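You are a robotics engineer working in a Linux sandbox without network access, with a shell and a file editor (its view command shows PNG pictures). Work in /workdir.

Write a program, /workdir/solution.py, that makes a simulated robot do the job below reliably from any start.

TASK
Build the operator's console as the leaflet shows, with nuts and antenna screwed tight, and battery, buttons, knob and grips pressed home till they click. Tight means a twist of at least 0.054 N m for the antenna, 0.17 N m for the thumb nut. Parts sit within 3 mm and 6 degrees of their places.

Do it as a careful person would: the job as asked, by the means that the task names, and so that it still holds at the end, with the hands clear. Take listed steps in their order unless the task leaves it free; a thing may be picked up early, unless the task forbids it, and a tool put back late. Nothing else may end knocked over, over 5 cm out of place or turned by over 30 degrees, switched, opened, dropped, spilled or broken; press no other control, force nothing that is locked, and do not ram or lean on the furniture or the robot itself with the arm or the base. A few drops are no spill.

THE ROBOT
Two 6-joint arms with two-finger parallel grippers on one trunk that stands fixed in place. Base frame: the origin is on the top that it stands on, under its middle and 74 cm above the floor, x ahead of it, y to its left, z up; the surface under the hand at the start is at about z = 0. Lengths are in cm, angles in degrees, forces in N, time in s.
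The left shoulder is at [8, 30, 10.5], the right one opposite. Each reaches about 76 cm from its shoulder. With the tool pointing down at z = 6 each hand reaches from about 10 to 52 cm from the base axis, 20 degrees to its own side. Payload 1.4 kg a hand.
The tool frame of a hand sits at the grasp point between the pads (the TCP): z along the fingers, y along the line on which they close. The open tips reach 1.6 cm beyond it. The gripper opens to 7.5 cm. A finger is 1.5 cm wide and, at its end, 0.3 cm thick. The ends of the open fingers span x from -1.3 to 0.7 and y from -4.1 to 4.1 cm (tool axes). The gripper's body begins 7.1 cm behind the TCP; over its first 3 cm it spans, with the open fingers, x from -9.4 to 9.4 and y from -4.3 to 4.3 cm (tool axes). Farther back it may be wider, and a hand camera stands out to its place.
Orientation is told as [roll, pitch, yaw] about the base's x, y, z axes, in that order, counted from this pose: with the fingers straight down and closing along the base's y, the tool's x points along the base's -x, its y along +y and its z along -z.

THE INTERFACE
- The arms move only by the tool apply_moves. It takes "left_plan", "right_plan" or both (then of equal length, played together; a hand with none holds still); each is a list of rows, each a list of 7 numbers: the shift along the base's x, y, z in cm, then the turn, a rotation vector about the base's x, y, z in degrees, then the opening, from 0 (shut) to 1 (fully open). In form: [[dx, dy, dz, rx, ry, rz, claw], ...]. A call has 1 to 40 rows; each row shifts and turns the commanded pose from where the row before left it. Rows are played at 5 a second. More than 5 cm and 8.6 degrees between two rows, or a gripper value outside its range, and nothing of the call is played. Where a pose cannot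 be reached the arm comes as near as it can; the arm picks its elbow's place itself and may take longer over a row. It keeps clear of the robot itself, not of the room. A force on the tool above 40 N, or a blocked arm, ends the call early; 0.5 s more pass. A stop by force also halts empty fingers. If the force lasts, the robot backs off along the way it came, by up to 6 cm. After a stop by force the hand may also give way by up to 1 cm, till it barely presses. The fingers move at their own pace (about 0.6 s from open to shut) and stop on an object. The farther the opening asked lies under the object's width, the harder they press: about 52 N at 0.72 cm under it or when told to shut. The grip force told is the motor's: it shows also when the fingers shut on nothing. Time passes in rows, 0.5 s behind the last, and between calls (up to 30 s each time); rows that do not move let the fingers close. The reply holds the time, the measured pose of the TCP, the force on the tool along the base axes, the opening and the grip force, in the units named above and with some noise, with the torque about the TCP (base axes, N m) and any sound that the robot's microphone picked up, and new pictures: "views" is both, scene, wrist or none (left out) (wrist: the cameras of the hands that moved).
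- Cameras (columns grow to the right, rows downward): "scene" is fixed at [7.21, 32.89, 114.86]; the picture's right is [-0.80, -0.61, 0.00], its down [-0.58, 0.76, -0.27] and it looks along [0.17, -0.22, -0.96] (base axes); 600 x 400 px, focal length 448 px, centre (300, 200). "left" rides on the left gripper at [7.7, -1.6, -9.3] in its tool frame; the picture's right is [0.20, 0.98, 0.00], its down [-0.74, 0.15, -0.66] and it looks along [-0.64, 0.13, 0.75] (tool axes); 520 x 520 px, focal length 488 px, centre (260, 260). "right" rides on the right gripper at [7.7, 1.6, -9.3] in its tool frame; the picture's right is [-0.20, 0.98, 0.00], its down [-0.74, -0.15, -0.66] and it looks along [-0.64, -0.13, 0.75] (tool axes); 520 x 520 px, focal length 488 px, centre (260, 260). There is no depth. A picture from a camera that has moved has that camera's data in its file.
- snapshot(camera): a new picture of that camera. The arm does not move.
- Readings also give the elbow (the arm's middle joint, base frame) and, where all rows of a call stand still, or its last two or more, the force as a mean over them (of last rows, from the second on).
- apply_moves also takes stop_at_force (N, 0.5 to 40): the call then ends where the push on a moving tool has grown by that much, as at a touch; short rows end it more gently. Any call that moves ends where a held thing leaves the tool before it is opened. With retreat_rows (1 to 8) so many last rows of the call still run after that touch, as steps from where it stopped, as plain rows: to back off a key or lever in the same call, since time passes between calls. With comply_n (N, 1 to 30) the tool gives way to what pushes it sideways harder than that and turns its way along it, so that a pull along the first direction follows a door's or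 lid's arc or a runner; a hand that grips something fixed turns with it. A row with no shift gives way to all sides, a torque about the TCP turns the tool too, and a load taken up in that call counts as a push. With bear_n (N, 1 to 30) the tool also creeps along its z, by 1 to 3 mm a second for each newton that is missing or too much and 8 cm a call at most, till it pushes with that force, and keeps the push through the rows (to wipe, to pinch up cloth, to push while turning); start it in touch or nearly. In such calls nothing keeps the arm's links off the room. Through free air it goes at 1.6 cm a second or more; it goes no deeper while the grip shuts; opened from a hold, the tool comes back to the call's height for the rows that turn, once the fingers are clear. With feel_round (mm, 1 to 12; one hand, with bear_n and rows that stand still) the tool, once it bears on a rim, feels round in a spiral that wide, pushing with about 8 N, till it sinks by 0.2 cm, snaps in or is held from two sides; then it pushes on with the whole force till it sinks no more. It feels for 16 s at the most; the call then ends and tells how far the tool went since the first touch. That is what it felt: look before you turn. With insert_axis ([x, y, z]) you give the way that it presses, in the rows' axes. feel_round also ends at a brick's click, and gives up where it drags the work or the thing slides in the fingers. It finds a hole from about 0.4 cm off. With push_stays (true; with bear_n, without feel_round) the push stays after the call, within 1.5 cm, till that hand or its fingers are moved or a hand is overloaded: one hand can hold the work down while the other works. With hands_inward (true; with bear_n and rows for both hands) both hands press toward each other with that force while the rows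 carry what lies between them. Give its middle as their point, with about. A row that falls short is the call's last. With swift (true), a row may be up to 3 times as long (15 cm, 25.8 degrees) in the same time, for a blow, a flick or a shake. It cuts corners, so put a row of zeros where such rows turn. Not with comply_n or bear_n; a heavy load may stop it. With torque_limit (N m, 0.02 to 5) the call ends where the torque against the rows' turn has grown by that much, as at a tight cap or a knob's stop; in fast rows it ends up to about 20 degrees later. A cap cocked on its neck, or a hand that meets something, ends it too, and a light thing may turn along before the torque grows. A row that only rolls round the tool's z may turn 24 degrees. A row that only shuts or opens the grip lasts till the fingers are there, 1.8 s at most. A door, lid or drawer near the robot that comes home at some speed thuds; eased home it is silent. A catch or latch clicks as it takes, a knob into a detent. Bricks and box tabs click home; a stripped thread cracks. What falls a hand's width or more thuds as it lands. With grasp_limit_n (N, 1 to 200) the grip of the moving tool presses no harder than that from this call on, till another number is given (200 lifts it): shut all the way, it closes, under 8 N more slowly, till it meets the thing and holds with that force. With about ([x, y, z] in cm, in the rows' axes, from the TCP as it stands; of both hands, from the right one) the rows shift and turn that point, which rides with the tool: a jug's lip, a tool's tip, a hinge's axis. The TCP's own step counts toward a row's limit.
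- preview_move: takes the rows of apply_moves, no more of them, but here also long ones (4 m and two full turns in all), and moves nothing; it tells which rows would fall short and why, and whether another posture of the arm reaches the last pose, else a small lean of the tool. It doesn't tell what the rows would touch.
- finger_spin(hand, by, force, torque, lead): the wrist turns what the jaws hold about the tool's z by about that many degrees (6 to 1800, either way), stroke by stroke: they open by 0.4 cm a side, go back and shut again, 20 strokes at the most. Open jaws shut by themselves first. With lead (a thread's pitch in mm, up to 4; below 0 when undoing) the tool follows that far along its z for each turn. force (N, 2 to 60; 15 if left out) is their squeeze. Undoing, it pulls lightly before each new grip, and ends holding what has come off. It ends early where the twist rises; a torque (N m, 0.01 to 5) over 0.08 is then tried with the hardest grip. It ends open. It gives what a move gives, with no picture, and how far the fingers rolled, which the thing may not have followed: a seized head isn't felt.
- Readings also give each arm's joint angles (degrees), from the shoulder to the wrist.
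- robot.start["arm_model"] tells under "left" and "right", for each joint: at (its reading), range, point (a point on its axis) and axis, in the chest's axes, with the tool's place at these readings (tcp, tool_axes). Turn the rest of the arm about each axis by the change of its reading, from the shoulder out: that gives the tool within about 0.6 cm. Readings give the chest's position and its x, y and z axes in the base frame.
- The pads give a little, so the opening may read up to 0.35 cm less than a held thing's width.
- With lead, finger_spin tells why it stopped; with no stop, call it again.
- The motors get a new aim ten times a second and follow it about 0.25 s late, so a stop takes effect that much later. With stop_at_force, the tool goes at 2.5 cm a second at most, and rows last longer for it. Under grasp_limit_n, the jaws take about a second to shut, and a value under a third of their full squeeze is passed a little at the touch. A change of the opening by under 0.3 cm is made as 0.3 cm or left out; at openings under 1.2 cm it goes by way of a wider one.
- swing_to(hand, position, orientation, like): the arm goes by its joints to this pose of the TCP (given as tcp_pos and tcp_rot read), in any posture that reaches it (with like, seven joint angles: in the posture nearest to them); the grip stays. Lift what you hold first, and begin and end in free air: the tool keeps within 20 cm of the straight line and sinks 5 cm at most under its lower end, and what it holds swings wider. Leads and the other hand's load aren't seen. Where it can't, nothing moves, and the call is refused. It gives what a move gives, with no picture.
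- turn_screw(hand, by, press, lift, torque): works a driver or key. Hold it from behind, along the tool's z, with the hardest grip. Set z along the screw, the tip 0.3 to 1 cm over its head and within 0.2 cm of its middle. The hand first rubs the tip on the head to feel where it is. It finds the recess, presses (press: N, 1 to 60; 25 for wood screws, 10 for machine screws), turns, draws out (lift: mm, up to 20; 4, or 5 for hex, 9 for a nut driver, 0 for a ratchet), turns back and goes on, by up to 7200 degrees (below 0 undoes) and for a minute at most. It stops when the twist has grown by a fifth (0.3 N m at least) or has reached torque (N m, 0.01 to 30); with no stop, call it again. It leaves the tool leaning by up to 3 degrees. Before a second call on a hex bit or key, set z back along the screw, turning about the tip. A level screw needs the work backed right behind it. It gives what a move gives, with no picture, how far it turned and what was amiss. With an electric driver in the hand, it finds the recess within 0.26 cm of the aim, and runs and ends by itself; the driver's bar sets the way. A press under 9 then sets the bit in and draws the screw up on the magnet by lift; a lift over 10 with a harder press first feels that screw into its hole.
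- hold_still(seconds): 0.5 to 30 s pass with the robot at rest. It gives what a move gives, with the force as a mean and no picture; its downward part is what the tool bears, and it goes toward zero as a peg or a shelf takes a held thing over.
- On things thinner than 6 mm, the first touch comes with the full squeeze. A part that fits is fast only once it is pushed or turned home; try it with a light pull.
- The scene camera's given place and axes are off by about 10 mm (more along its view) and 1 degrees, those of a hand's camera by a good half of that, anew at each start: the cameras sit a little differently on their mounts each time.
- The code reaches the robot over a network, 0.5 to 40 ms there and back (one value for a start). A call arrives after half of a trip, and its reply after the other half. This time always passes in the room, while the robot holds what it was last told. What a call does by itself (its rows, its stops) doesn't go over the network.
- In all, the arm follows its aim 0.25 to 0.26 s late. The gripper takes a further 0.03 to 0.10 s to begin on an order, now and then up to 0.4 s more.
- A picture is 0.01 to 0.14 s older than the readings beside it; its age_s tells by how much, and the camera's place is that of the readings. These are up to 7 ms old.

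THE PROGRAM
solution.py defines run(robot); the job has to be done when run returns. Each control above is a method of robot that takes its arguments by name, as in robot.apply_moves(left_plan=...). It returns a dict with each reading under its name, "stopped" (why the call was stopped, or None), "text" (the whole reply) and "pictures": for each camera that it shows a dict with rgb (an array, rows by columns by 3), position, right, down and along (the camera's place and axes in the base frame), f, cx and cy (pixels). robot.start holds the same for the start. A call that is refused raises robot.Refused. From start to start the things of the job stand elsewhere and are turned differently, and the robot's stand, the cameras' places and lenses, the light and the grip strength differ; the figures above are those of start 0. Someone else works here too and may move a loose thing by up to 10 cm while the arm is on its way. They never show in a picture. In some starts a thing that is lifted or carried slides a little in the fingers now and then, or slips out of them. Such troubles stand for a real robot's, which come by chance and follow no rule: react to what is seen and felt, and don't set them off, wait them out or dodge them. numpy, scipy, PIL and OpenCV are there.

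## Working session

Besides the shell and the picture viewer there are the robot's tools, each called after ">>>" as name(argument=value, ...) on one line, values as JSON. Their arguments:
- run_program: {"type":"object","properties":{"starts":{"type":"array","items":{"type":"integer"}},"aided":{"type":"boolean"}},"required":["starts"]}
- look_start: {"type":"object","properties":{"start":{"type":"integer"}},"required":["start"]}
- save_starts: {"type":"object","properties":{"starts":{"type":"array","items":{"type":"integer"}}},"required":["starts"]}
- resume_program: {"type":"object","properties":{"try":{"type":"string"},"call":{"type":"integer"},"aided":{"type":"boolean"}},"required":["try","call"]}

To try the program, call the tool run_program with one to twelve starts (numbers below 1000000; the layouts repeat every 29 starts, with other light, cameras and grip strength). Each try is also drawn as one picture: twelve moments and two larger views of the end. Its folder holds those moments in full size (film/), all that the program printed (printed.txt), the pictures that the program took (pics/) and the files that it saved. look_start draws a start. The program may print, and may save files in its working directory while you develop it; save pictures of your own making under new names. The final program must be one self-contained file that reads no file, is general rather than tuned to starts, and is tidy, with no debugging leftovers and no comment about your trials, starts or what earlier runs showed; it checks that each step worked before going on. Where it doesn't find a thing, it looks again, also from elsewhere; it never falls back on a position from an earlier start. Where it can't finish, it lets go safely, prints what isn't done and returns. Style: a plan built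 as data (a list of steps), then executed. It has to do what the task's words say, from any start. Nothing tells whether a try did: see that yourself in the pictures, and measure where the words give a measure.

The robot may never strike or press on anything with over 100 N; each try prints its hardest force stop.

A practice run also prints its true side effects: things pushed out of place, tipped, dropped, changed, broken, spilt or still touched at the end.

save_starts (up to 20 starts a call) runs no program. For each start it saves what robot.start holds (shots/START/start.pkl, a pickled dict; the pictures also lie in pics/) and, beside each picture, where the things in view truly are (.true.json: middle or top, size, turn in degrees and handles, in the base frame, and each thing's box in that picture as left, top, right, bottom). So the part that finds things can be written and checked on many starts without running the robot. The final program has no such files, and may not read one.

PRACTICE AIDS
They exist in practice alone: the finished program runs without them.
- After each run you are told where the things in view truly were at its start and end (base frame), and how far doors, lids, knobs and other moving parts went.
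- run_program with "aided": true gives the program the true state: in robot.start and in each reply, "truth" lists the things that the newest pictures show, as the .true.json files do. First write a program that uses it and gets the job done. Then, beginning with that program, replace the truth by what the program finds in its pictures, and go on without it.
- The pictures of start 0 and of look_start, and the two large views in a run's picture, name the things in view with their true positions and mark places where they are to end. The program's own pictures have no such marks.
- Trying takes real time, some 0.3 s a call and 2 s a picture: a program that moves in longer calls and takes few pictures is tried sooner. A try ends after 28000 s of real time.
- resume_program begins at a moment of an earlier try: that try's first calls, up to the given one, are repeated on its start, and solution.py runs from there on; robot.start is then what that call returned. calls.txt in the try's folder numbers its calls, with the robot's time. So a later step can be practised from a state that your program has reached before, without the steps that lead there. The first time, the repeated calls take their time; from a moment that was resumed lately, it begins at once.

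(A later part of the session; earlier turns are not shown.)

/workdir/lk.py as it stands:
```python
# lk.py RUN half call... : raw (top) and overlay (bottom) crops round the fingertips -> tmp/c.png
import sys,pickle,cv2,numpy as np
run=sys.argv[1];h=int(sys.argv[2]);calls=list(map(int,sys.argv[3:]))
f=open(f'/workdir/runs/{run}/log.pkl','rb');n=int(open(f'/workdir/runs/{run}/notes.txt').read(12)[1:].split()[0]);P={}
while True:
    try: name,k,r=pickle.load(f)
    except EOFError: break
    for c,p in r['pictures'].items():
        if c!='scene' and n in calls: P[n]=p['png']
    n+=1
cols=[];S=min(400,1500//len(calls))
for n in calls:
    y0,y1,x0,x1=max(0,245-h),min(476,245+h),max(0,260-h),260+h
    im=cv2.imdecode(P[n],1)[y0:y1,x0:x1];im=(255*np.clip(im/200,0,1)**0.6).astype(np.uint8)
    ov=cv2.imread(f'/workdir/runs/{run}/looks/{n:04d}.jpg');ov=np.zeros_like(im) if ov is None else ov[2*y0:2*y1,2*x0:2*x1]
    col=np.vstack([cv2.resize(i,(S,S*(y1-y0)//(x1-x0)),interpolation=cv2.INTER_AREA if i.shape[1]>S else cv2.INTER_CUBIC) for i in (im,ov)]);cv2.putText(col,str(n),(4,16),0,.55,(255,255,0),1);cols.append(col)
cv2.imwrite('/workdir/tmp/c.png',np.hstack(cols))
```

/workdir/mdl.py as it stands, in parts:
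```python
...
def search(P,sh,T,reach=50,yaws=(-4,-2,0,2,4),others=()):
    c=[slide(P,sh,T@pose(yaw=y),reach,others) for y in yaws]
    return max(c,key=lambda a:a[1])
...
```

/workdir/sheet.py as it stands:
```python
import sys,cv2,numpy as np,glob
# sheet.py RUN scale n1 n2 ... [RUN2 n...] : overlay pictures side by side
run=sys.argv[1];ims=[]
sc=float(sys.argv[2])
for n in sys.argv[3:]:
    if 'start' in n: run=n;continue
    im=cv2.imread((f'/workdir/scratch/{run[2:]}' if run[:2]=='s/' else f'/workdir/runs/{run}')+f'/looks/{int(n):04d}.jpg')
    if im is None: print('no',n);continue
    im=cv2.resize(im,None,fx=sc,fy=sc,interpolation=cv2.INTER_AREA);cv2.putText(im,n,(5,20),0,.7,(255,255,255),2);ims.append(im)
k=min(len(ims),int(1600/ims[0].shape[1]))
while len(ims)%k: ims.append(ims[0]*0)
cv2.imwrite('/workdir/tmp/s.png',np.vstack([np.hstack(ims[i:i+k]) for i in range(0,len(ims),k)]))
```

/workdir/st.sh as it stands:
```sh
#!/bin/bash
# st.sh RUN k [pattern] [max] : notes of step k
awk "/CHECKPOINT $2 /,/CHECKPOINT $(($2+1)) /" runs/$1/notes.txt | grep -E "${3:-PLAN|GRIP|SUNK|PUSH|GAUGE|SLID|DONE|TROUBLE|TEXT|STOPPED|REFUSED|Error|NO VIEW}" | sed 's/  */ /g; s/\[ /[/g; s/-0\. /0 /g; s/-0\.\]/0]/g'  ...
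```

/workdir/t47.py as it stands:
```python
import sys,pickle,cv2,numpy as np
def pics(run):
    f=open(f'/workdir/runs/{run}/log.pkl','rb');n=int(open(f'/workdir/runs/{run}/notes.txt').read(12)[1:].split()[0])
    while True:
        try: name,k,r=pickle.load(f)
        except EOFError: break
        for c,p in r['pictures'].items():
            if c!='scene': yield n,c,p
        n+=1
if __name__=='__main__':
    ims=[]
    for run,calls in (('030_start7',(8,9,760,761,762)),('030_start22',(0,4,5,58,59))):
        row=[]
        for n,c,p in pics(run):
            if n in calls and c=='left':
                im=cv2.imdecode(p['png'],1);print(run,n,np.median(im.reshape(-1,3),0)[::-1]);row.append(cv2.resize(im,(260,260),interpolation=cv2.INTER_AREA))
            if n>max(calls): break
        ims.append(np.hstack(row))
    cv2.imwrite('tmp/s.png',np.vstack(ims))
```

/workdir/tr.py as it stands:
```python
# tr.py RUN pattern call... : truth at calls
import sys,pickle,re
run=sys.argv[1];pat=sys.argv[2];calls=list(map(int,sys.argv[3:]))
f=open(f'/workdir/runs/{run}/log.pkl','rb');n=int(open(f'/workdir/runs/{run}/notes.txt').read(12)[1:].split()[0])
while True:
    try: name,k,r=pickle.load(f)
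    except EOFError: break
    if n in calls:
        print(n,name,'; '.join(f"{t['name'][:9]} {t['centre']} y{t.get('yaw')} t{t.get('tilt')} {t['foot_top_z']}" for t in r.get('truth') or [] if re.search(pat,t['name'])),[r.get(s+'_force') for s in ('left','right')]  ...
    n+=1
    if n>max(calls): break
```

```bash
cd /workdir; grep -E "^\[(23[4-9]|2[4-9][0-9]) " runs/030_start25/notes.txt | grep -E "home|LOOK|SLID|trim|track" | sed 's/  */ /g; s/\[ /[/g' | cut -c1-125 | head -64; python tr.py 030_start25 'face|case' 235 237 240 243 246 252 258; python lk.py 030_start25 250 235 243 285 321
```

```text
[234 350s] track face panel 0.15 edges 0.69 like 0.71 surprise 0.59 share 0.39 bare 0.02 [-0.04 -0.06 -0.02] True
[234 350s] LOOK left [57.14 39.46 2.22] seen ['face panel']
[235 353s] track leaflet 0.00 edges 0.95 like 0.63 surprise 2.40 share 0.27 bare 0.00 [-0.42 -0.62 -0.12] True
[235 353s] LOOK left [30.49 3.03 11.82] seen ['leaflet']
[235 353s] home 11.49 over 1.70 tilt 5.27
[238 356s] track leaflet 0.00 edges 0.97 like 0.63 surprise 2.88 share 0.28 bare 0.01 [-0.17 -0.28 -0.13] True
[238 356s] LOOK left [30.87 3.04 10.63] seen ['leaflet']
[238 356s] home 7.61 over 0.52 tilt 1.06
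[240 359s] trim [7.56 -8.53 -0.01]
[241 360s] trim [3.23 -2.91 0.07]
[242 362s] trim [2.3 -1.78 0.08]
[243 364s] trim [1.58 -0.91 0.09]
[245 365s] track leaflet 0.00 edges 0.94 like 0.66 surprise 0.87 share 0.29 bare 0.00 [-0.1 -0.17 -0.07] True
[245 365s] LOOK left [31.12 2.61 11.17] seen ['leaflet']
[245 365s] home 2.01 over 1.07 tilt 0.62
[245 365s] trim [1.7 -1.06 0.14]
[246 367s] trim [1.23 -0.48 0.15]
[247 367s] track leaflet 0.00 edges 0.95 like 0.61 surprise 0.54 share 0.29 bare 0.00 [-0.07 -0.12 -0.05] True
[247 367s] LOOK left [31.17 2.56 11.18] seen ['leaflet']
[247 367s] home 1.35 over 1.08 tilt 0.78
[248 369s] home 5.22 over 1.56 tilt 3.26
[251 371s] track leaflet 0.00 edges 0.64 like 0.60 surprise 22.55 share 0.26 bare 0.04 [0.82 1.42 0.16] True
[251 371s] LOOK left [31.23 2.5 7.67] seen ['leaflet']
[251 371s] home 0.92 over 0.06 tilt 0.73
[252 372s] trim [1.36 -0.47 -0.05]
[253 374s] trim [0.36 -2.52 -0.44]
[254 376s] trim [0.56 -2.37 -0.46]
[255 377s] trim [-0.7 -1.16 -0.49]
[257 379s] track leaflet 0.00 edges 0.64 like 0.61 surprise 5.99 share 0.29 bare 0.00 [0.22 0.48 0.12] True
[257 379s] LOOK left [31.24 2.71 8.16] seen ['leaflet']
[257 379s] home 2.68 over 0.55 tilt 0.60
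[257 379s] trim [0.97 -2.49 -0.29]
[258 380s] trim [0.01 -0.91 -0.24]
[259 382s] trim [0.02 -0.58 -0.2 ]
[260 383s] trim [0.54 -0.52 -0.11]
[262 385s] track leaflet 0.00 edges 0.63 like 0.61 surprise 4.40 share 0.28 bare 0.00 [0.14 0.38 0.11] True
[262 385s] LOOK left [31.23 2.59 7.96] seen ['leaflet']
[262 385s] home 1.34 over 0.35 tilt 1.11
[262 385s] trim [0.93 -0.96 -0.11]
[263 387s] trim [2.79 -3.22 -0.13]
[264 388s] trim [1.82 -2.05 -0.12]
[265 390s] trim [2.72 -3.13 -0.13]
[267 391s] track leaflet 0.00 edges 0.65 like 0.58 surprise 2.71 share 0.28 bare 0.02 [0.09 0.27 0.04] True
[267 391s] LOOK left [31.07 2.84 7.84] seen ['leaflet']
[267 391s] home 4.38 over 0.23 tilt 0.72
[268 392s] trim [1.69 -2.47 -0.04]
[269 394s] trim [-1.03 0.83 -0.01]
[270 396s] trim [3. -5.03 -0.16]
[271 397s] trim [0.84 -4.87 -0.43]
[273 399s] track leaflet 0.00 edges 0.79 like 0.59 surprise 36.81 share 0.29 bare 0.00 [0. 0.14 0.24] False
[273 399s] track leaflet 0.70 edges 0.49 like 0.60 surprise 11.45 share 0.29 bare 0.00 [0.04 1.99 0.06] False
[273 399s] LOOK left [31.23 2.9 7.98] seen []
[273 399s] home 4.27 over 0.37 tilt 1.42
[273 399s] trim [0.69 -4.18 -0.48]
[274 400s] trim [0.59 -4.05 -0.48]
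[275 402s] trim [0.64 -3.9 -0.45]
[276 404s] trim [0.52 -3.79 -0.43]
[278 405s] track leaflet 0.00 edges 0.79 like 0.59 surprise 31.38 share 0.30 bare 0.00 [-0.01 0.07 0.21] False
[278 405s] track leaflet 0.70 edges 0.50 like 0.61 surprise 11.48 share 0.30 bare 0.00 [0.01 1.77 0.07] False
[278 405s] LOOK left [31.22 2.83 7.97] seen []
[278 405s] home 3.49 over 0.37 tilt 1.46
[278 405s] trim [0.83 -3.37 -0.34]
[279 407s] trim [0.93 -3.16 -0.3 ]
[280 408s] trim [0.88 -3.39 -0.33]
235 apply_moves face pane [30.6, 3.6, 10.3] y-91.0 t3 [8.6, 12.0] 
237 apply_moves face pane [31.0, 3.6, 9.0] y-90.0 t1 [7.8, 10.2] 
240 apply_moves face pane [30.7, 3.9, 9.4] y-90.0 t1 [8.3, 10.5] 
243 apply_moves face pane [31.3, 3.2, 9.6] y-90.0 t2 [8.2, 11.0] 
246 apply_moves face pane [31.3, 3.1, 9.6] y-90.0 t2 [8.1, 11.1] 
252 apply_moves face pane [31.4, 3.1, 6.7] y-90.0 t1 [5.4, 8.0] 
258 apply_moves face pane [31.5, 3.2, 6.7] y-90.0 t2 [5.4, 8.0] Traceback (most recent call last):
  File "/workdir/lk.py", line 14, in <module>
    im=cv2.imdecode(P[n],1)[y0:y1,x0:x1];im=(255*np.clip(im/200,0,1)**0.6).astype(np.uint8)
                    ~^^^
KeyError: 243
```

View /workdir/tmp/c.png

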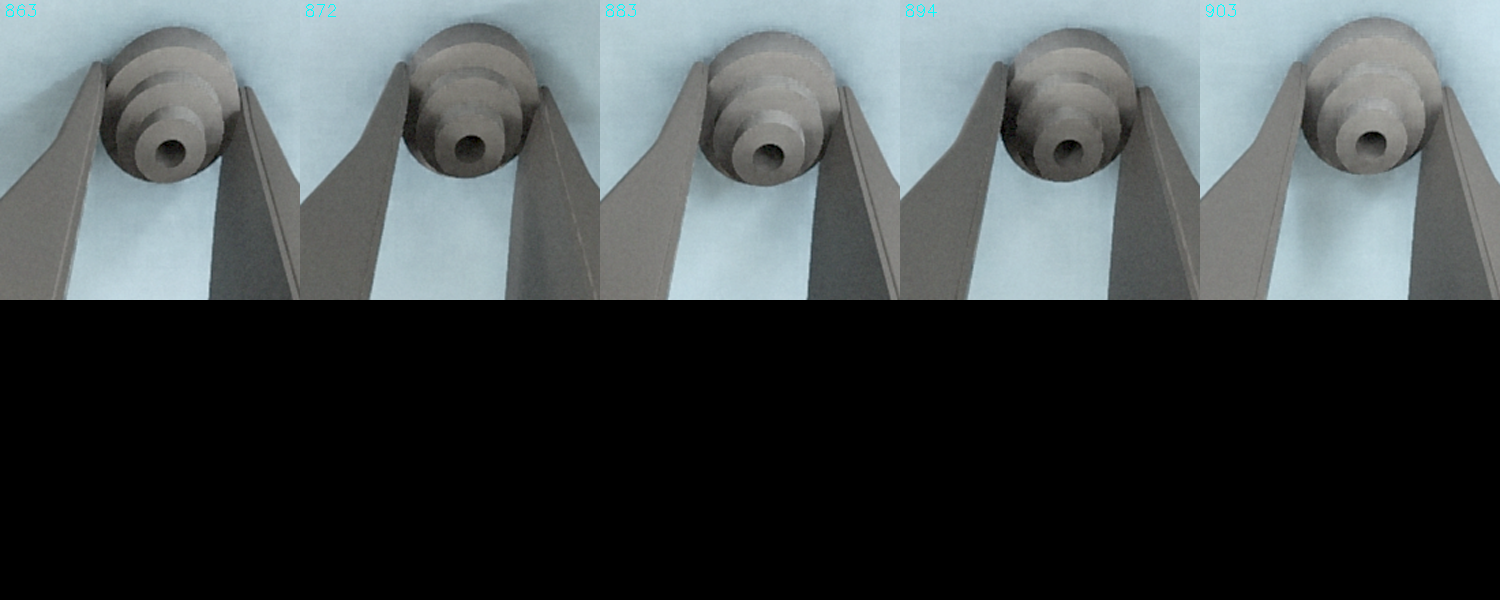

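```bash
cd /workdir; python sheet.py 030_start25 0.38 235 251 030_start3 218 263
```

```text
(no output)
```

View /workdir/tmp/s.png

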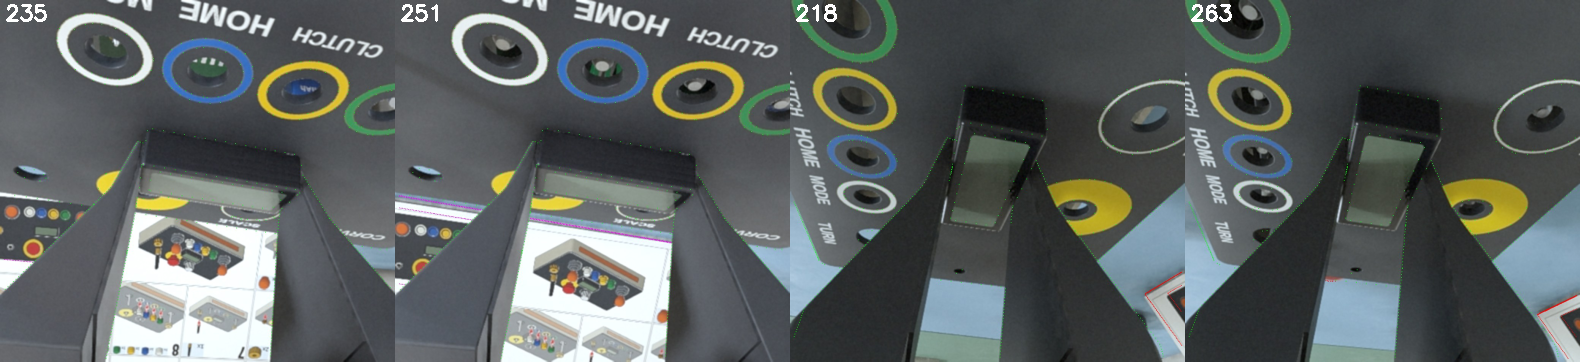

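```bash
cd /workdir; grep -E "^\[(21[7-9]|22[0-9]|23[0-7]) " runs/030_start3/notes.txt | grep -E "home|late|trim" | sed 's/  */ /g; s/\[ /[/g' | cut -c1-125 | head -40; cat > t53.py <<'E'
import glob,re,os,sys,numpy as np
# mean 'late' of shoulder/elbow/wrist by direction while a given part is held
import collections
S=collections.defaultdict(list)
for d in sorted(glob.glob('runs/029_*')+glob.glob('runs/030_*')):
    held=None;k=0
    for l in open(d+'/notes.txt'):
        if 'GRIP' in l: held=l.split('GRIP ')[1].split(' left')[0].split(' right')[0];k=0
        if 'SUNK' in l or 'DONE' in l or 'TROUBLE' in l: held=None
        if held and ' late ' in l and k<2:
            k+=1
            a,b=re.findall(r'\[([^\]]*)\]',l)[1:3];a,b=np.array(a.split(),float),np.array(b.split(),float)
            S[held].append(np.where(a!=0,a*b,np.nan))
for h,v in S.items(): print(h,len(v),np.nanmean(v,0).round(2),np.nanstd(v,0).round(2))
E
python t53.py
```

```text
[218 335s] late [-0.18 -2.46 -1.79 -1.35 -0.42 -0.39] way [1 1 -1 1 -1 -1]
[218 335s] home 3.40 over 1.07 tilt 2.36
[219 335s] home 3.40 over 1.07 tilt 2.36
[219 335s] trim [3.11 -0.7 1.16]
[220 337s] late [0. 0. -0. -0.27 -0.26 -0.23] way [0 0 0 -1 1 1]
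[220 337s] trim [-0.34 -0.75 -0.54]
[221 337s] home 0.98 over 1.01 tilt 2.02
[222 339s] late [-0. -1.19 -0. 0. 0. -0. ] way [0 1 0 0 0 0]
[222 339s] home 1.75 over 0.74 tilt 4.72
[223 340s] late [0. 0.78 0.28 0.53 0. -0. ] way [-1 -1 1 -1 -1 -1]
[224 341s] late [0. 0.41 -0. 0. 0. 0. ] way [0 -1 0 0 0 0]
[225 341s] home 1.77 over 0.07 tilt 0.28
[226 343s] late [0. 0.35 -0. 0. 0. 0. ] way [0 -1 0 0 0 0]
[226 343s] trim [1.26 -0.92 0.53]
[227 344s] late [0. 0. -0. 0.17 0.12 -0.1 ] way [0 0 0 -1 1 1]
[227 344s] trim [1.08 -0.93 -0.14]
[228 346s] late [0. 0. -0. 0.12 0.01 -0. ] way [0 0 0 -1 1 0]
[228 346s] trim [0.76 -0.98 -0.31]
[229 347s] late [0. -0. 0. 0.23 0. -0.5 ] way [0 0 0 -1 0 -1]
[229 347s] trim [-0.15 -0.36 0.92]
[230 349s] late [0. 0. -0. 0.14 0. 0.19] way [0 0 0 -1 0 1]
[231 349s] home 1.06 over 0.07 tilt 0.25
[232 350s] late [0. 0.62 0. 0. 0. -0. ] way [0 -1 0 0 0 0]
[232 350s] trim [0.3 -0.47 0.05]
[233 352s] late [0. 0. -0. 0.03 0. -0. ] way [0 0 0 -1 0 0]
[233 352s] trim [0.47 -0.7 -0.03]
[234 354s] late [0. 0. -0. 0.14 0. 0. ] way [0 0 0 -1 0 0]
[234 354s] trim [0.55 -0.84 -0.03]
[235 355s] late [0. -0. 0. 0.32 0. 0. ] way [0 0 0 -1 0 0]
[235 355s] trim [0.6 -0.92 -0.03]
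[236 357s] late [0. -0. 0. 0.29 0. 0. ] way [0 0 0 -1 0 0]
[237 357s] home 0.98 over 0.10 tilt 0.20
joystick module 140 [-0.08 -0.16 -0.05 -0.18  0.1  -0.02] [0.3  0.29 0.38 0.44 0.43 0.24]
radio module 44 [-0.01 -0.1  -0.1  -0.15  0.13 -0.02] [0.24 0.36 0.37 0.42 0.33 0.21]
battery 55 [ 0.01 -0.17 -0.07 -0.21 -0.01  0.02] [0.23 0.43 0.42 0.45 0.3  0.27]
circuit board 50 [-0.15 -0.25 -0.01 -0.23  0.01 -0.05] [0.34 0.42 0.47 0.59 0.34 0.28]
face panel 45 [-0.24 -0.78 -0.17 -0.41  0.24  0.05] [0.35 0.78 0.66 0.99 0.55 0.43]
thumb nut 106 [ 0.04  0.03 -0.11 -0.06  0.11 -0.05] [0.28 0.29 0.37 0.41 0.31 0.58]
antenna 50 [-0.16 -0.08  0.09 -0.21  0.06  0.04] [0.54 0.34 0.61 0.29 0.35 0.7 ]
green button 32 [-0.13 -0.09  0.02 -0.27 -0.09  0.34] [0.38 0.4  0.33 0.55 0.62 0.76]
yellow button 29 [-0.08 -0.19  0.06 -0.12  0.39 -0.  ] [0.26 0.45 0.61 0.58 1.1  0.47]
blue button 30 [ 0.06  0.03 -0.05 -0.19  0.1   0.14] [0.34 0.29 0.34 0.42 0.28 0.53]
white button 34 [-0.11 -0.09  0.03 -0.05  0.38 -0.19] [0.29 0.48 0.64 0.45 0.83 0.36]
stop button 36 [ 0.16  0.21 -0.3  -0.14  0.34  0.4 ] [0.36 0.54 0.56 0.61 0.77 0.68]
dial knob 31 [ 0.03 -0.3   0.13 -0.25  0.37  0.15] [0.32 0.59 1.02 0.49 0.85 0.68]
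dust boot 61 [ 0.04 -0.05 -0.11  0.07  0.12  0.11] [0.31 0.27 0.39 0.42 0.52 0.67]
ball grip 62 [ 0.03 -0.05 -0.03 -0.01  0.16  0.05] [0.25 0.31 0.4  0.41 0.45 0.52]
```

```bash
cd /workdir; W=150 ./st.sh 030_start1 8 'PLAN|GRIP|TROUBLE|STOPPED|TEXT|track antenna|home|settle|LOOK' 44
```

```text
[668 1087s] PLAN antenna 24.28 right [48.69 -42.76] lean [25. 0] [35. -46.] 1.80
[669 1092s] track antenna 0.00 edges 0.81 like 0.53 surprise 9.22 share 1.00 bare 0.06 [-0.07 0.12 -0.2 ] True
[669 1092s] LOOK right [47.85 -43.11 8.72] seen ['antenna']
[669 1092s] home 12.21 over 6.61 tilt 9.66
[671 1094s] track antenna 0.00 edges 0.74 like 0.35 surprise 4.13 share 1.00 bare 0.00 [-0.08 0.04 -0.11] True
[671 1094s] LOOK right [48.32 -42.96 2.71] seen ['antenna']
[671 1094s] home 1.11 over 0.61 tilt 0.26
[674 1098s] track antenna 0.00 edges 0.75 like 0.37 surprise 1.43 share 1.00 bare 0.01 [0.01 -0.08 -0.02] True
[674 1098s] LOOK right [48.36 -42.81 2.64] seen ['antenna']
[674 1098s] home 0.56 over 0.54 tilt 0.31
[675 1100s] settle -0.09
[675 1100s] track antenna 0.00 edges 0.76 like 0.29 surprise 3.75 share 1.00 bare 0.00 [-0.1 -0.03 -0.08] True
[675 1100s] LOOK right [48.24 -42.75 2.1 ] seen ['antenna']
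[677 1101s] track antenna 0.15 edges 0.66 like 0.11 surprise 2.72 share 0.97 bare 0.00 [0.01 0.11 -0.09] False
[677 1101s] TROUBLE the fingers have not taken the antenna properly
[680 1105s] track antenna 0.00 edges 0.82 like 0.52 surprise 2.66 share 0.92 bare 0.02 [0.02 0.02 0.12] True
[680 1105s] LOOK right [48.49 -42.94 8.79] seen ['antenna']
[680 1105s] PLAN antenna 28.54 right [48.68 -42.75] lean [25. 0] [35. -46.] 1.80
[681 1109s] track antenna 0.00 edges 0.81 like 0.52 surprise 4.76 share 1.00 bare 0.09 [0. 0.16 -0.06] True
[681 1109s] LOOK right [47.97 -42.95 8.33] seen ['antenna']
[681 1109s] home 10.93 over 6.22 tilt 9.19
[683 1111s] track antenna 0.00 edges 0.74 like 0.36 surprise 3.03 share 1.00 bare 0.02 [-0.01 0.13 -0.04] True
[683 1111s] LOOK right [48.39 -42.93 2.69] seen ['antenna']
[683 1111s] home 0.84 over 0.59 tilt 0.20
[684 1113s] settle 0.15
[684 1113s] track antenna 0.00 edges 0.74 like 0.32 surprise 1.93 share 1.00 bare 0.01 [-0.05 0.08 -0.04] True
[684 1113s] LOOK right [48.45 -42.93 2.27] seen ['antenna']
[686 1115s] track antenna 0.15 edges 0.73 like 0.13 surprise 2.51 share 0.96 bare 0.00 [0.03 -0.07 -0.08] False
[686 1115s] TROUBLE the fingers have not taken the antenna properly
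[689 1118s] track antenna 0.00 edges 0.81 like 0.53 surprise 8.50 share 0.92 bare 0.05 [0.09 -0.16 0.15] True
[689 1118s] LOOK right [48.49 -42.83 8.64] seen ['antenna']
[689 1118s] PLAN antenna 30.31 right [48.67 -42.75] lean [45. 0] [35. -38.] 1.80
[690 1124s] track antenna 0.00 edges 0.68 like 0.53 surprise 4.16 share 0.76 bare 0.02 [-0.01 -0.14 0.03] True
[690 1124s] LOOK right [47.69 -42.28 8.24] seen ['ball in its dish', 'antenna']
[690 1124s] home 13.19 over 6.32 tilt 9.36
[692 1126s] track antenna 0.00 edges 0.70 like 0.15 surprise 4.68 share 1.00 bare 0.05 [-0.04 -0.13 0.04] True
[692 1126s] LOOK right [48.18 -42.55 2.64] seen ['ball in its dish', 'antenna', 'dial knob']
[692 1126s] home 2.15 over 0.74 tilt 0.11
[696 1131s] track antenna 0.00 edges 0.68 like 0.12 surprise 1.28 share 1.00 bare 0.03 [-0.04 -0.01 0.02] False
[696 1131s] track antenna 0.70 edges 0.56 like 0.11 surprise 1.79 share 1.00 bare 0.03 [0.86 -0.33 0. ] False
[696 1131s] LOOK right [48.11 -42.76 2.6 ] seen ['ball in its dish', 'dial knob']
[696 1131s] home 0.39 over 0.70 tilt 0.65
[697 1133s] settle -0.04
[697 1133s] track antenna 0.00 edges 0.70 like 0.10 surprise 1.33 share 1.00 bare 0.02 [-0.04 -0.02 0.02] False
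```

```bash
cd /workdir; python lk.py 030_start1 170 669 675 677 697; cat > t54.py <<'E'
import glob,re,collections,numpy as np
S=collections.defaultdict(list)
for d in sorted(glob.glob('runs/029_*')+glob.glob('runs/030_*')):
    if d in ('runs/030_start7','runs/030_start22'): continue
    for l in open(d+'/notes.txt'):
        m=re.search(r'track (.*) 0.15 edges (\S+) like (\S+) surprise (\S+) share (\S+).*(True|False)',l)
        if m:
            S[m[1]].append([float(m[i]) for i in (2,3,4)])
            if m[6]=='False': print(d[5:],re.sub(' +',' ',l.strip())[:130])
for k,v in S.items(): v=np.array(v);print(k,len(v),'edges',np.quantile(v[:,0],[0,.1,.5]).round(2),'like',np.quantile(v[:,1],[0,.1,.5]).round(2))
E
python t54.py
```

```text
029_start11 [928 1238s] track yellow button 0.15 edges 0.51 like 0.15 surprise 1.74 share 0.91 bare 0.00 [ 0.12 0.04 -0.16] False
029_start11 [1039 1404s] track dial knob 0.15 edges 0.46 like 0.56 surprise 8.94 share 0.99 bare 0.35 [-0.46 -0.2 0.04] False
029_start11 [1051 1422s] track dial knob 0.15 edges 0.32 like 0.42 surprise 7.61 share 1.00 bare 0.32 [-0.41 -0.11 0. ] False
029_start2 [858 1363s] track yellow button 0.15 edges 0.15 like 0.38 surprise 6.76 share 0.98 bare 0.00 [-0.43 -0.06 0.03] False
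029_start2 [1124 1723s] track dial knob 0.15 edges 0.24 like 0.43 surprise 18.81 share 0.80 bare 0.44 [-0.27 0.65 -0.03] False
029_start2 [1403 2333s] track dust boot 0.15 edges 0.15 like 0.19 surprise 16.25 share 0.58 bare 0.84 [0.55 0.32 0. ] False
029_start7 [1290 1893s] track antenna 0.15 edges 0.17 like 0.19 surprise 20.26 share 0.74 bare 0.01 [-0.27 0.69 0.08] False
029_start7 [1536 2244s] track antenna 0.15 edges 0.72 like 0.12 surprise 12.98 share 0.91 bare 0.00 [-0.01 0.3 -0.04] False
029_start7 [2247 3462s] track blue button 0.15 edges 0.31 like 0.32 surprise 4.37 share 0.93 bare 0.00 [-0.35 0.08 0.04] False
029_start7 [2255 3478s] track blue button 0.15 edges 0.45 like 0.34 surprise 5.31 share 0.90 bare 0.00 [ 0.16 -0.1 -0.27] False
029_start7 [2274 3506s] track blue button 0.15 edges 0.37 like 0.55 surprise 3.29 share 0.98 bare 0.00 [-0.28 0.16 0.11] False
029_start7 [2313 3560s] track blue button 0.15 edges 0.33 like 0.41 surprise 2.10 share 0.93 bare 0.00 [-0.24 0.1 0.08] False
029_start7 [2343 3606s] track white button 0.15 edges 0.28 like 0.36 surprise 0.87 share 0.92 bare 0.03 [-0.05 0.06 -0.07] False
029_start7 [2368 3637s] track white button 0.15 edges 0.21 like 0.31 surprise 7.84 share 0.98 bare 0.03 [0.39 0.17 0.05] False
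029_start7 [2380 3652s] track white button 0.15 edges 0.18 like 0.39 surprise 5.79 share 0.98 bare 0.01 [0.37 0.1 0.03] False
029_start7 [2714 4121s] track dial knob 0.15 edges 0.33 like 0.33 surprise 6.13 share 1.00 bare 0.00 [-0.35 0.06 -0.05] False
029_start7 [2958 4550s] track ball grip 0.15 edges 0.42 like 0.41 surprise 3.87 share 1.00 bare 0.00 [ 0.1 -0.04 -0.19] False
030_start1 [276 422s] track thumb nut 0.15 edges 0.72 like 0.13 surprise 1.08 share 0.93 bare 0.01 [0.01 0.03 0.03] False
030_start1 [677 1101s] track antenna 0.15 edges 0.66 like 0.11 surprise 2.72 share 0.97 bare 0.00 [ 0.01 0.11 -0.09] False
030_start1 [686 1115s] track antenna 0.15 edges 0.73 like 0.13 surprise 2.51 share 0.96 bare 0.00 [ 0.03 -0.07 -0.08] False
030_start1 [699 1134s] track antenna 0.15 edges 0.71 like 0.05 surprise 7.62 share 0.96 bare 0.01 [0.09 0.04 0.15] False
030_start1 [844 1386s] track green button 0.15 edges 0.14 like 0.20 surprise 2.65 share 0.55 bare 0.12 [-0.12 0.23 0.03] False
030_start16 [788 1282s] track white button 0.15 edges 0.24 like 0.49 surprise 4.68 share 0.89 bare 0.04 [-0.29 -0.03 -0.06] False
030_start16 [873 1401s] track stop button 0.15 edges 0.78 like 0.30 surprise 35.31 share 0.71 bare 0.08 [-0.02 -0.93 0.04] False
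030_start16 [1139 1712s] track ball grip 0.15 edges 0.00 like 0.00 surprise 0.00 share 0.94 bare 0.95 [0. 0. 0.] False
030_start16 [1262 1873s] track ball grip 0.15 edges 0.45 like 0.46 surprise 0.92 share 0.97 bare 0.00 [0.01 0.05 0.1 ] False
030_start16 [1401 1906s] track ball grip 0.15 edges 0.42 like 0.43 surprise 1.04 share 0.98 bare 0.00 [-0. 0.02 0.1 ] False
030_start16 [1497 1939s] track ball grip 0.15 edges 0.46 like 0.65 surprise 11.96 share 0.98 bare 0.17 [-0.22 -0.49 -0. ] False
030_start16 [1667 1970s] track ball grip 0.15 edges 0.37 like 0.35 surprise 3.85 share 0.98 bare 0.00 [-0. 0.03 0.2 ] False
030_start16 [1811 2001s] track ball grip 0.15 edges 0.47 like 0.51 surprise 0.10 share 0.99 bare 0.00 [-0.01 -0.01 -0.03] False
030_start2 [987 1541s] track yellow button 0.15 edges 0.59 like 0.10 surprise 2.52 share 0.95 bare 0.02 [ 0.06 0.16 -0.14] False
030_start2 [998 1554s] track yellow button 0.15 edges 0.58 like 0.12 surprise 2.79 share 0.97 bare 0.01 [ 0.06 0.03 -0.17] False
030_start25 [127 205s] track battery 0.15 edges 0.01 like 0.11 surprise 4.07 share 0.70 bare 0.97 [ 0.05 -0.32 -0.03] False
030_start9 [228 370s] track face panel 0.15 edges 0.07 like 0.27 surprise 2.08 share 0.33 bare 0.50 [-0.22 -0.08 -0.02] False
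030_start9 [928 1463s] track dial knob 0.15 edges 0.33 like 0.46 surprise 6.04 share 0.99 bare 0.34 [-0.41 -0.04 0.03] False
030_start9 [943 1479s] track dial knob 0.15 edges 0.32 like 0.50 surprise 6.99 share 0.98 bare 0.31 [-0.43 -0.06 0. ] False
joystick module 69 edges [0.71 0.75 0.78] like [0.34 0.44 0.51]
radio module 21 edges [0.77 0.78 0.8 ] like [0.43 0.44 0.61]
battery 27 edges [0.01 0.65 0.7 ] like [0.11 0.3  0.37]
circuit board 25 edges [0.64 0.64 0.71] like [0.52 0.57 0.61]
face panel 23 edges [0.07 0.65 0.69] like [0.27 0.66 0.75]
thumb nut 54 edges [0.58 0.62 0.7 ] like [0.13 0.19 0.26]
antenna 29 edges [0.17 0.63 0.74] like [0.05 0.13 0.38]
green button 16 edges [0.14 0.74 0.79] like [0.2  0.3  0.36]
yellow button 19 edges [0.15 0.55 0.73] like [0.1  0.14 0.43]
blue button 20 edges [0.31 0.37 0.7 ] like [0.23 0.3  0.38]
white button 22 edges [0.18 0.24 0.68] like [0.27 0.35 0.5 ]
stop button 24 edges [0.66 0.67 0.72] like [0.3  0.42 0.48]
dial knob 26 edges [0.24 0.32 0.8 ] like [0.33 0.42 0.49]
dust boot 32 edges [0.15 0.52 0.72] like [0.19 0.34 0.57]
ball grip 38 edges [0.   0.44 0.64] like [0.   0.39 0.54][ WARN:0@0.126] global loadsave.cpp:275 findDecoder imread_('/workdir/runs/030_start1/looks/0677.jpg'): can't open/read file: check file path/integrity
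```

View /workdir/tmp/c.png

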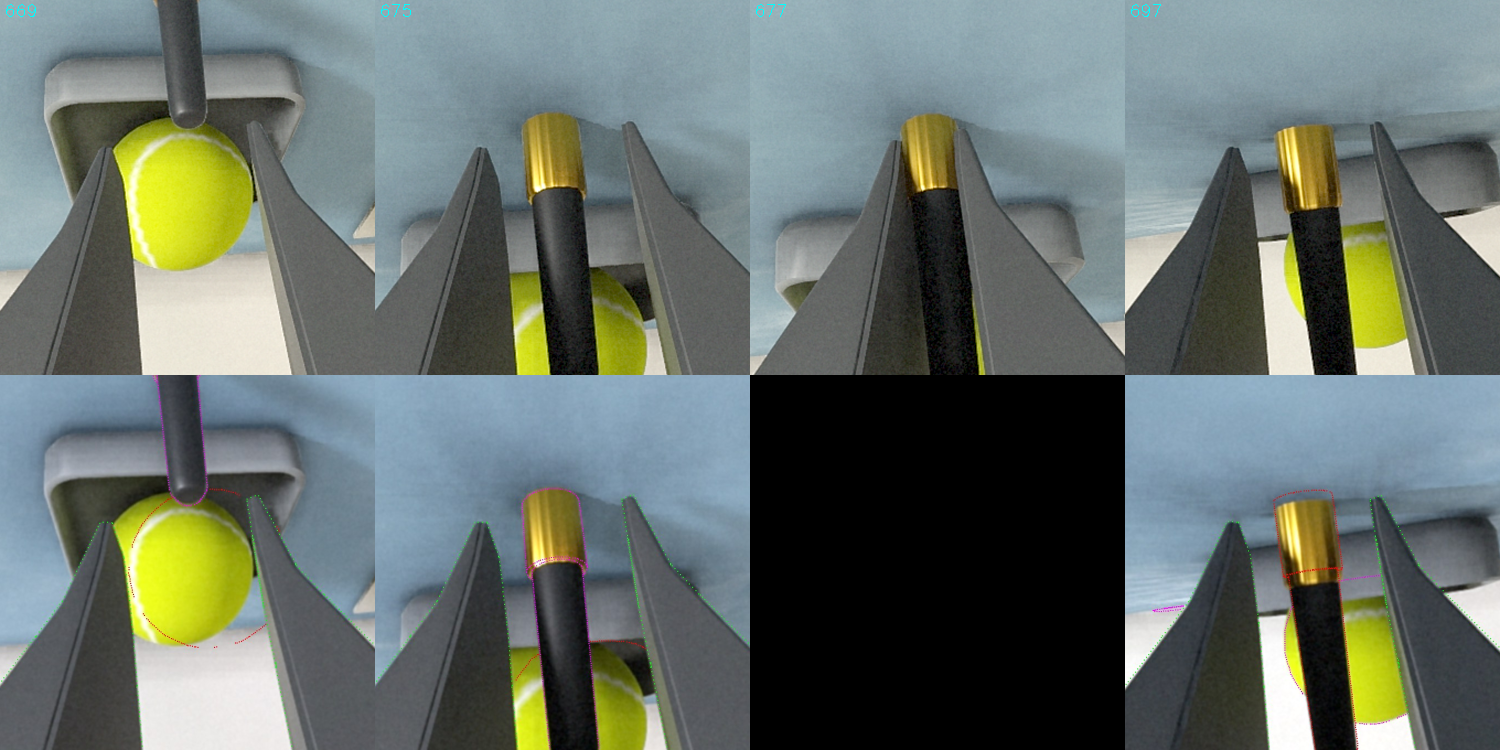

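```bash
cd /workdir; cat > lk2.py <<'E'
# lk2.py half RUN call ... : raw crops round the fingertips from several runs -> tmp/c.png
import sys,cv2,numpy as np
from t47 import pics
h=int(sys.argv[1]);jobs=[]
for a in sys.argv[2:]:
    if 'start' in a: jobs.append((a,[]))
    else: jobs[-1][1].append(int(a))
ims=[]
for run,calls in jobs:
    for n,c,p in pics(run):
        if n in calls:
            im=cv2.imdecode(p['png'],1)[max(0,225-h):225+h,max(0,260-h):260+h];im=(255*np.clip(im/200,0,1)**0.7).astype(np.uint8)
            im=cv2.resize(im,(250,250),interpolation=cv2.INTER_CUBIC if h<125 else cv2.INTER_AREA);cv2.putText(im,f'{run[1:3]}/{run[9:]} {n}',(4,16),0,.5,(255,255,0),1);ims.append(im)
        if n>=max(calls): break
k=min(6,len(ims))
while len(ims)%k: ims.append(ims[0]*0)
cv2.imwrite('/workdir/tmp/c.png',np.vstack([np.hstack(ims[i:i+k]) for i in range(0,len(ims),k)]))
E
python lk2.py 110 030_start9 228 928 030_start16 788 873 1139 1262 1497 029_start7 2247 2343 030_start2 987 030_start25 127 030_start1 844
```

```text
(no output)
```

View /workdir/tmp/c.png

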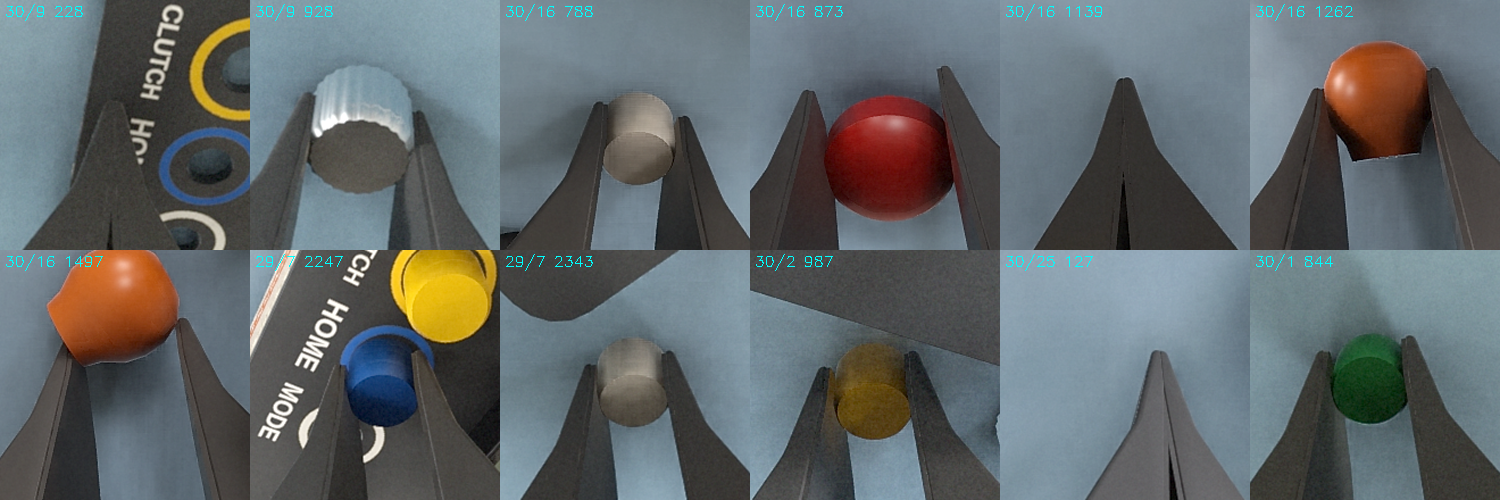

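```bash
cd /workdir; grep -E "^\[(11[0-4][0-9]) " runs/030_start16/notes.txt | grep -E "PLAN|home|settle|track ball|LOOK|TROUBLE|STOPPED|TEXT|REFUSED" | sed 's/  */ /g; s/\[ /[/g' | cut -c1-135 | head -30; python tr.py 030_start16 'ball grip' $(seq 1118 1145) | grep -v ' $' | cut -c1-150 | uniq -f2 | head -20
```

```text
[1100 1660s] track ball grip 0.00 edges 0.92 like 0.56 surprise 1.43 share 1.00 bare 0.00 [-0.05 -0.01 -0.12] True
[1100 1660s] LOOK right [5.05 -10.96 3.21] seen ['ball grip']
[1100 1660s] home 9.16 over 0.87 tilt 5.31
[1106 1668s] track ball grip 0.00 edges 0.61 like 0.45 surprise 45.58 share 0.96 bare 0.07 [-0.11 0.28 0.08] False
[1106 1668s] track ball grip 0.70 edges 0.93 like 0.46 surprise 1.43 share 0.96 bare 0.07 [-0.14 0.34 -0.12] True
[1106 1668s] LOOK right [5.46 -10.21 3.75] seen ['ball grip']
[1106 1668s] home 2.53 over 1.49 tilt 15.61
[1112 1676s] track ball grip 0.00 edges 0.94 like 0.41 surprise 23.89 share 0.99 bare 0.07 [-0.26 0.2 -0.09] True
[1112 1676s] LOOK right [5.89 -9.97 3.82] seen ['ball grip']
[1112 1676s] home 5.31 over 1.57 tilt 16.51
[1118 1684s] track ball grip 0.00 edges 0.92 like 0.42 surprise 31.08 share 1.00 bare 0.09 [-0.28 0.19 -0.07] False
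[1118 1684s] track ball grip 0.70 edges 0.94 like 0.42 surprise 0.81 share 1.00 bare 0.09 [-0.28 0.2 -0.09] True
[1118 1684s] LOOK right [5.9 -9.73 3.83] seen ['ball grip']
[1118 1684s] home 6.78 over 1.58 tilt 16.20
[1122 1690s] track ball grip 0.00 edges 0.93 like 0.45 surprise 0.91 share 1.00 bare 0.00 [-0.02 -0.01 -0.1 ] True
[1122 1690s] LOOK right [5.53 -9.63 3.45] seen ['ball grip']
[1122 1690s] home 0.31 over 1.15 tilt 10.33
[1128 1698s] track ball grip 0.00 edges 0.92 like 0.42 surprise 1.35 share 1.00 bare 0.00 [-0.02 -0.03 -0.11] True
[1128 1698s] LOOK right [5.59 -9.78 3.74] seen ['ball grip']
[1128 1698s] home 4.06 over 1.48 tilt 15.31
[1134 1706s] track ball grip 0.00 edges 0.93 like 0.45 surprise 0.93 share 1.00 bare 0.00 [-0.02 0.02 -0.1 ] True
[1134 1706s] LOOK right [5.42 -9.79 3.64] seen ['ball grip']
[1135 1708s] settle -0.36
[1137 1711s] settle -0.10
[1137 1711s] track ball grip 0.00 edges 0.89 like 0.70 surprise 0.83 share 1.00 bare 0.00 [0.01 0.03 -0.03] True
[1137 1711s] LOOK right [4.85 -11.08 2.15] seen ['ball grip']
[1139 1712s] track ball grip 0.15 edges 0.00 like 0.00 surprise 0.00 share 0.94 bare 0.95 [0. 0. 0.] False
[1139 1712s] TROUBLE the fingers have not taken the ball grip properly
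[1142 1716s] LOOK right [3.14 -12.68 7.91] seen []
[1144 1725s] LOOK left [30.89 11. 21.38] seen ['face panel', 'antenna', 'dust boot', 'stop button', 'dial knob', 'thumb nut', 'green bu
```

```bash
cd /workdir; cat harness.py; cat t38.py | head -30
```

```text
# development only: logging around the real program
import pickle as _pk, time as _tm, os as _os
np.set_printoptions(precision=2, suppress=True, linewidth=220)
_LOG = None
_STATE = dict(calls=0, clock=0.0, looks=0, last=None)
def note(*items):
    global _LOG
    if _LOG is None: _LOG = open(_os.environ.get("NOTES", "notes.txt"), "w", buffering=1)
    print(f"[{_STATE['calls']} {_STATE['clock']:.0f}s]", *(f"{x:.2f}" if isinstance(x, (float, np.floating)) else x for x in items), file=_LOG)
def _pack(reply):
    d = {k: v for k, v in reply.items() if k != "pictures"}
    d["pictures"] = {c: {**{a: b for a, b in p.items() if a != "rgb"}, "png": cv2.imencode(".png", p["rgb"][:, :, ::-1])[1]} for c, p in (reply.get("pictures") or {}).items()}
    return d
class Recorder:
    def __init__(s, robot, calls=0):
        s._r = robot; s.start = robot.start; s.Refused = robot.Refused; _STATE["calls"] = calls
        s._f = open("log.pkl", "wb"); _pk.dump(("start", {}, _pack(robot.start)), s._f)
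    def __getattr__(s, name):
        if name.startswith("_"): raise AttributeError(name)
        def call(**k):
            if _STATE["clock"] > _STATE.get("limit", 1e9): raise RuntimeError("dev time limit")
            reply = getattr(s._r, name)(**k)
            _STATE["calls"] += 1; _STATE["clock"] = reply.get("clock", _STATE["clock"])
            _pk.dump((name, k, _pack(reply)), s._f); s._f.flush()
            extra = [l for l in reply["text"].split("\n") if l and not l.startswith(("clock", "left", "right", "chest", "taken", "stops so far"))]
            if extra and name not in ("snapshot", "preview_move"): note("TEXT", name, extra)
            return reply
        return call
def shown(look):
    P = look.picture; im = (255 * np.clip(P.smooth[:, :, ::-1] / 200, 0, 1) ** 0.7).astype(np.uint8)
    im = cv2.resize(im, None, fx=2, fy=2, interpolation=cv2.INTER_CUBIC)
    things = [t for t in look.world.things if t.known and P.frames(*look.body(t))]
    hand = P.hand
    items = [(*look.body(t), look.around(*look.body(t), [o for o in things if o is not t]), (255, 0, 255) if t in look.seen else (0, 0, 255), hand) for t in things]
    items += [(*b, [], (0, 255, 0), [h for h in hand if h is not b]) for b in hand]
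    for shape, frame, others, colour, P.hand in items:
        for px in Edges(P, shape, frame, others, most=500).pixels:
            x, y = np.round((px + .5) * 2 - .5).astype(int); im[y:y + 2, x:x + 2] = colour
    P.hand = hand
    _os.makedirs("looks", exist_ok=True); cv2.imwrite(f"looks/{_STATE['calls']:04d}.jpg", im, [1, 88])
    if _STATE.get("dump") is None: _STATE["dump"] = open("looks.pkl", "wb")
    w, a = look.world, look.arm
    _pk.dump(dict(call=_STATE["calls"], arm=a.name, camera=a.camera(), mount=a.mount(), opening=a.opening, gain=list(a.gains), held=a.held and (a.held.kind.name, a.hold, a.felt),
                  things=[(t.kind.name, w.frame(t), t in look.seen, t.step and t.step.place) for t in w.things if t.known]), _STATE["dump"]); _STATE["dump"].flush()
    note("LOOK", look.arm.name, look.arm.tool()[:3, 3], "seen", [t.kind.name for t in look.seen])

def checkpoint(job, index):
    robot = job.robot; job.robot = None
    for a in job.arms: a.robot = None; a.reply = None
    class P(_pk.Pickler):
        def persistent_id(s, o):
            if isinstance(o, Kind): return ("kind", o.name)
            if isinstance(o, Step): return ("step", next(i for i, x in enumerate(PLAN) if x is o))
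            if isinstance(o, type) and globals().get(o.__name__) is o: return ("class", o.__name__)
        def reducer_override(s, o):
            if type(o) in (Job, Arm, World, Thing, Chain): return object.__new__, (type(o),), o.__dict__
            return NotImplemented
    with open(f"ck{index:02d}.pkl", "wb") as f: P(f).dump((job, _STATE["calls"]))
    job.robot = robot
    for a in job.arms: a.robot = robot
    note("CHECKPOINT", index, "call", _STATE["calls"])
def restore(robot, path):
    class U(_pk.Unpickler):
        def persistent_load(s, k): return KINDS[k[1]] if k[0] == "kind" else PLAN[k[1]] if k[0] == "step" else globals()[k[1]]
    job, calls = U(open(path, "rb")).load()
    job.robot = Recorder(robot, calls)
    for a in job.arms: a.robot = job.robot; a.__dict__.setdefault("clicked", False); a.__dict__.setdefault("pinching", None)
    for a in job.arms:
        if "sent" not in a.__dict__: a.read(robot.start); a.swing(a.q); a.lag[:] = a.lag.mean(0)
    for t in job.world.things: t.__dict__.setdefault("failures", [])
    return job
def tell(job, reply, names):
    for t in reply.get("truth") or []:
        if t["name"] in names and t["foot_top_z"][0] > 0.2: note("TRUTH", t["name"], np.array(t["centre"]), t.get("yaw"), "tilt", t.get("tilt"), "foot", t["foot_top_z"])
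import os;os.environ['NOTES']='/dev/null'
exec(open('/workdir/lib.py').read())
import sys
class R:
    start={};Refused=Exception
def load(run,k):
    class U(_pk.Unpickler):
        def persistent_load(s, k): return KINDS[k[1]] if k[0] == "kind" else PLAN[k[1]] if k[0] == "step" else globals()[k[1]]
    return U(open(f'/workdir/runs/{run}/ck{k:02d}.pkl','rb')).load()[0]
if __name__=='__main__' and len(sys.argv)>1:
  for a in sys.argv[1:]:
    s,k=a.split(':');j=load(f'029_start{s}',int(k))
    for arm in j.arms: print(a,arm.name,'lag+',arm.lag[0],'lag-',arm.lag[1])
```

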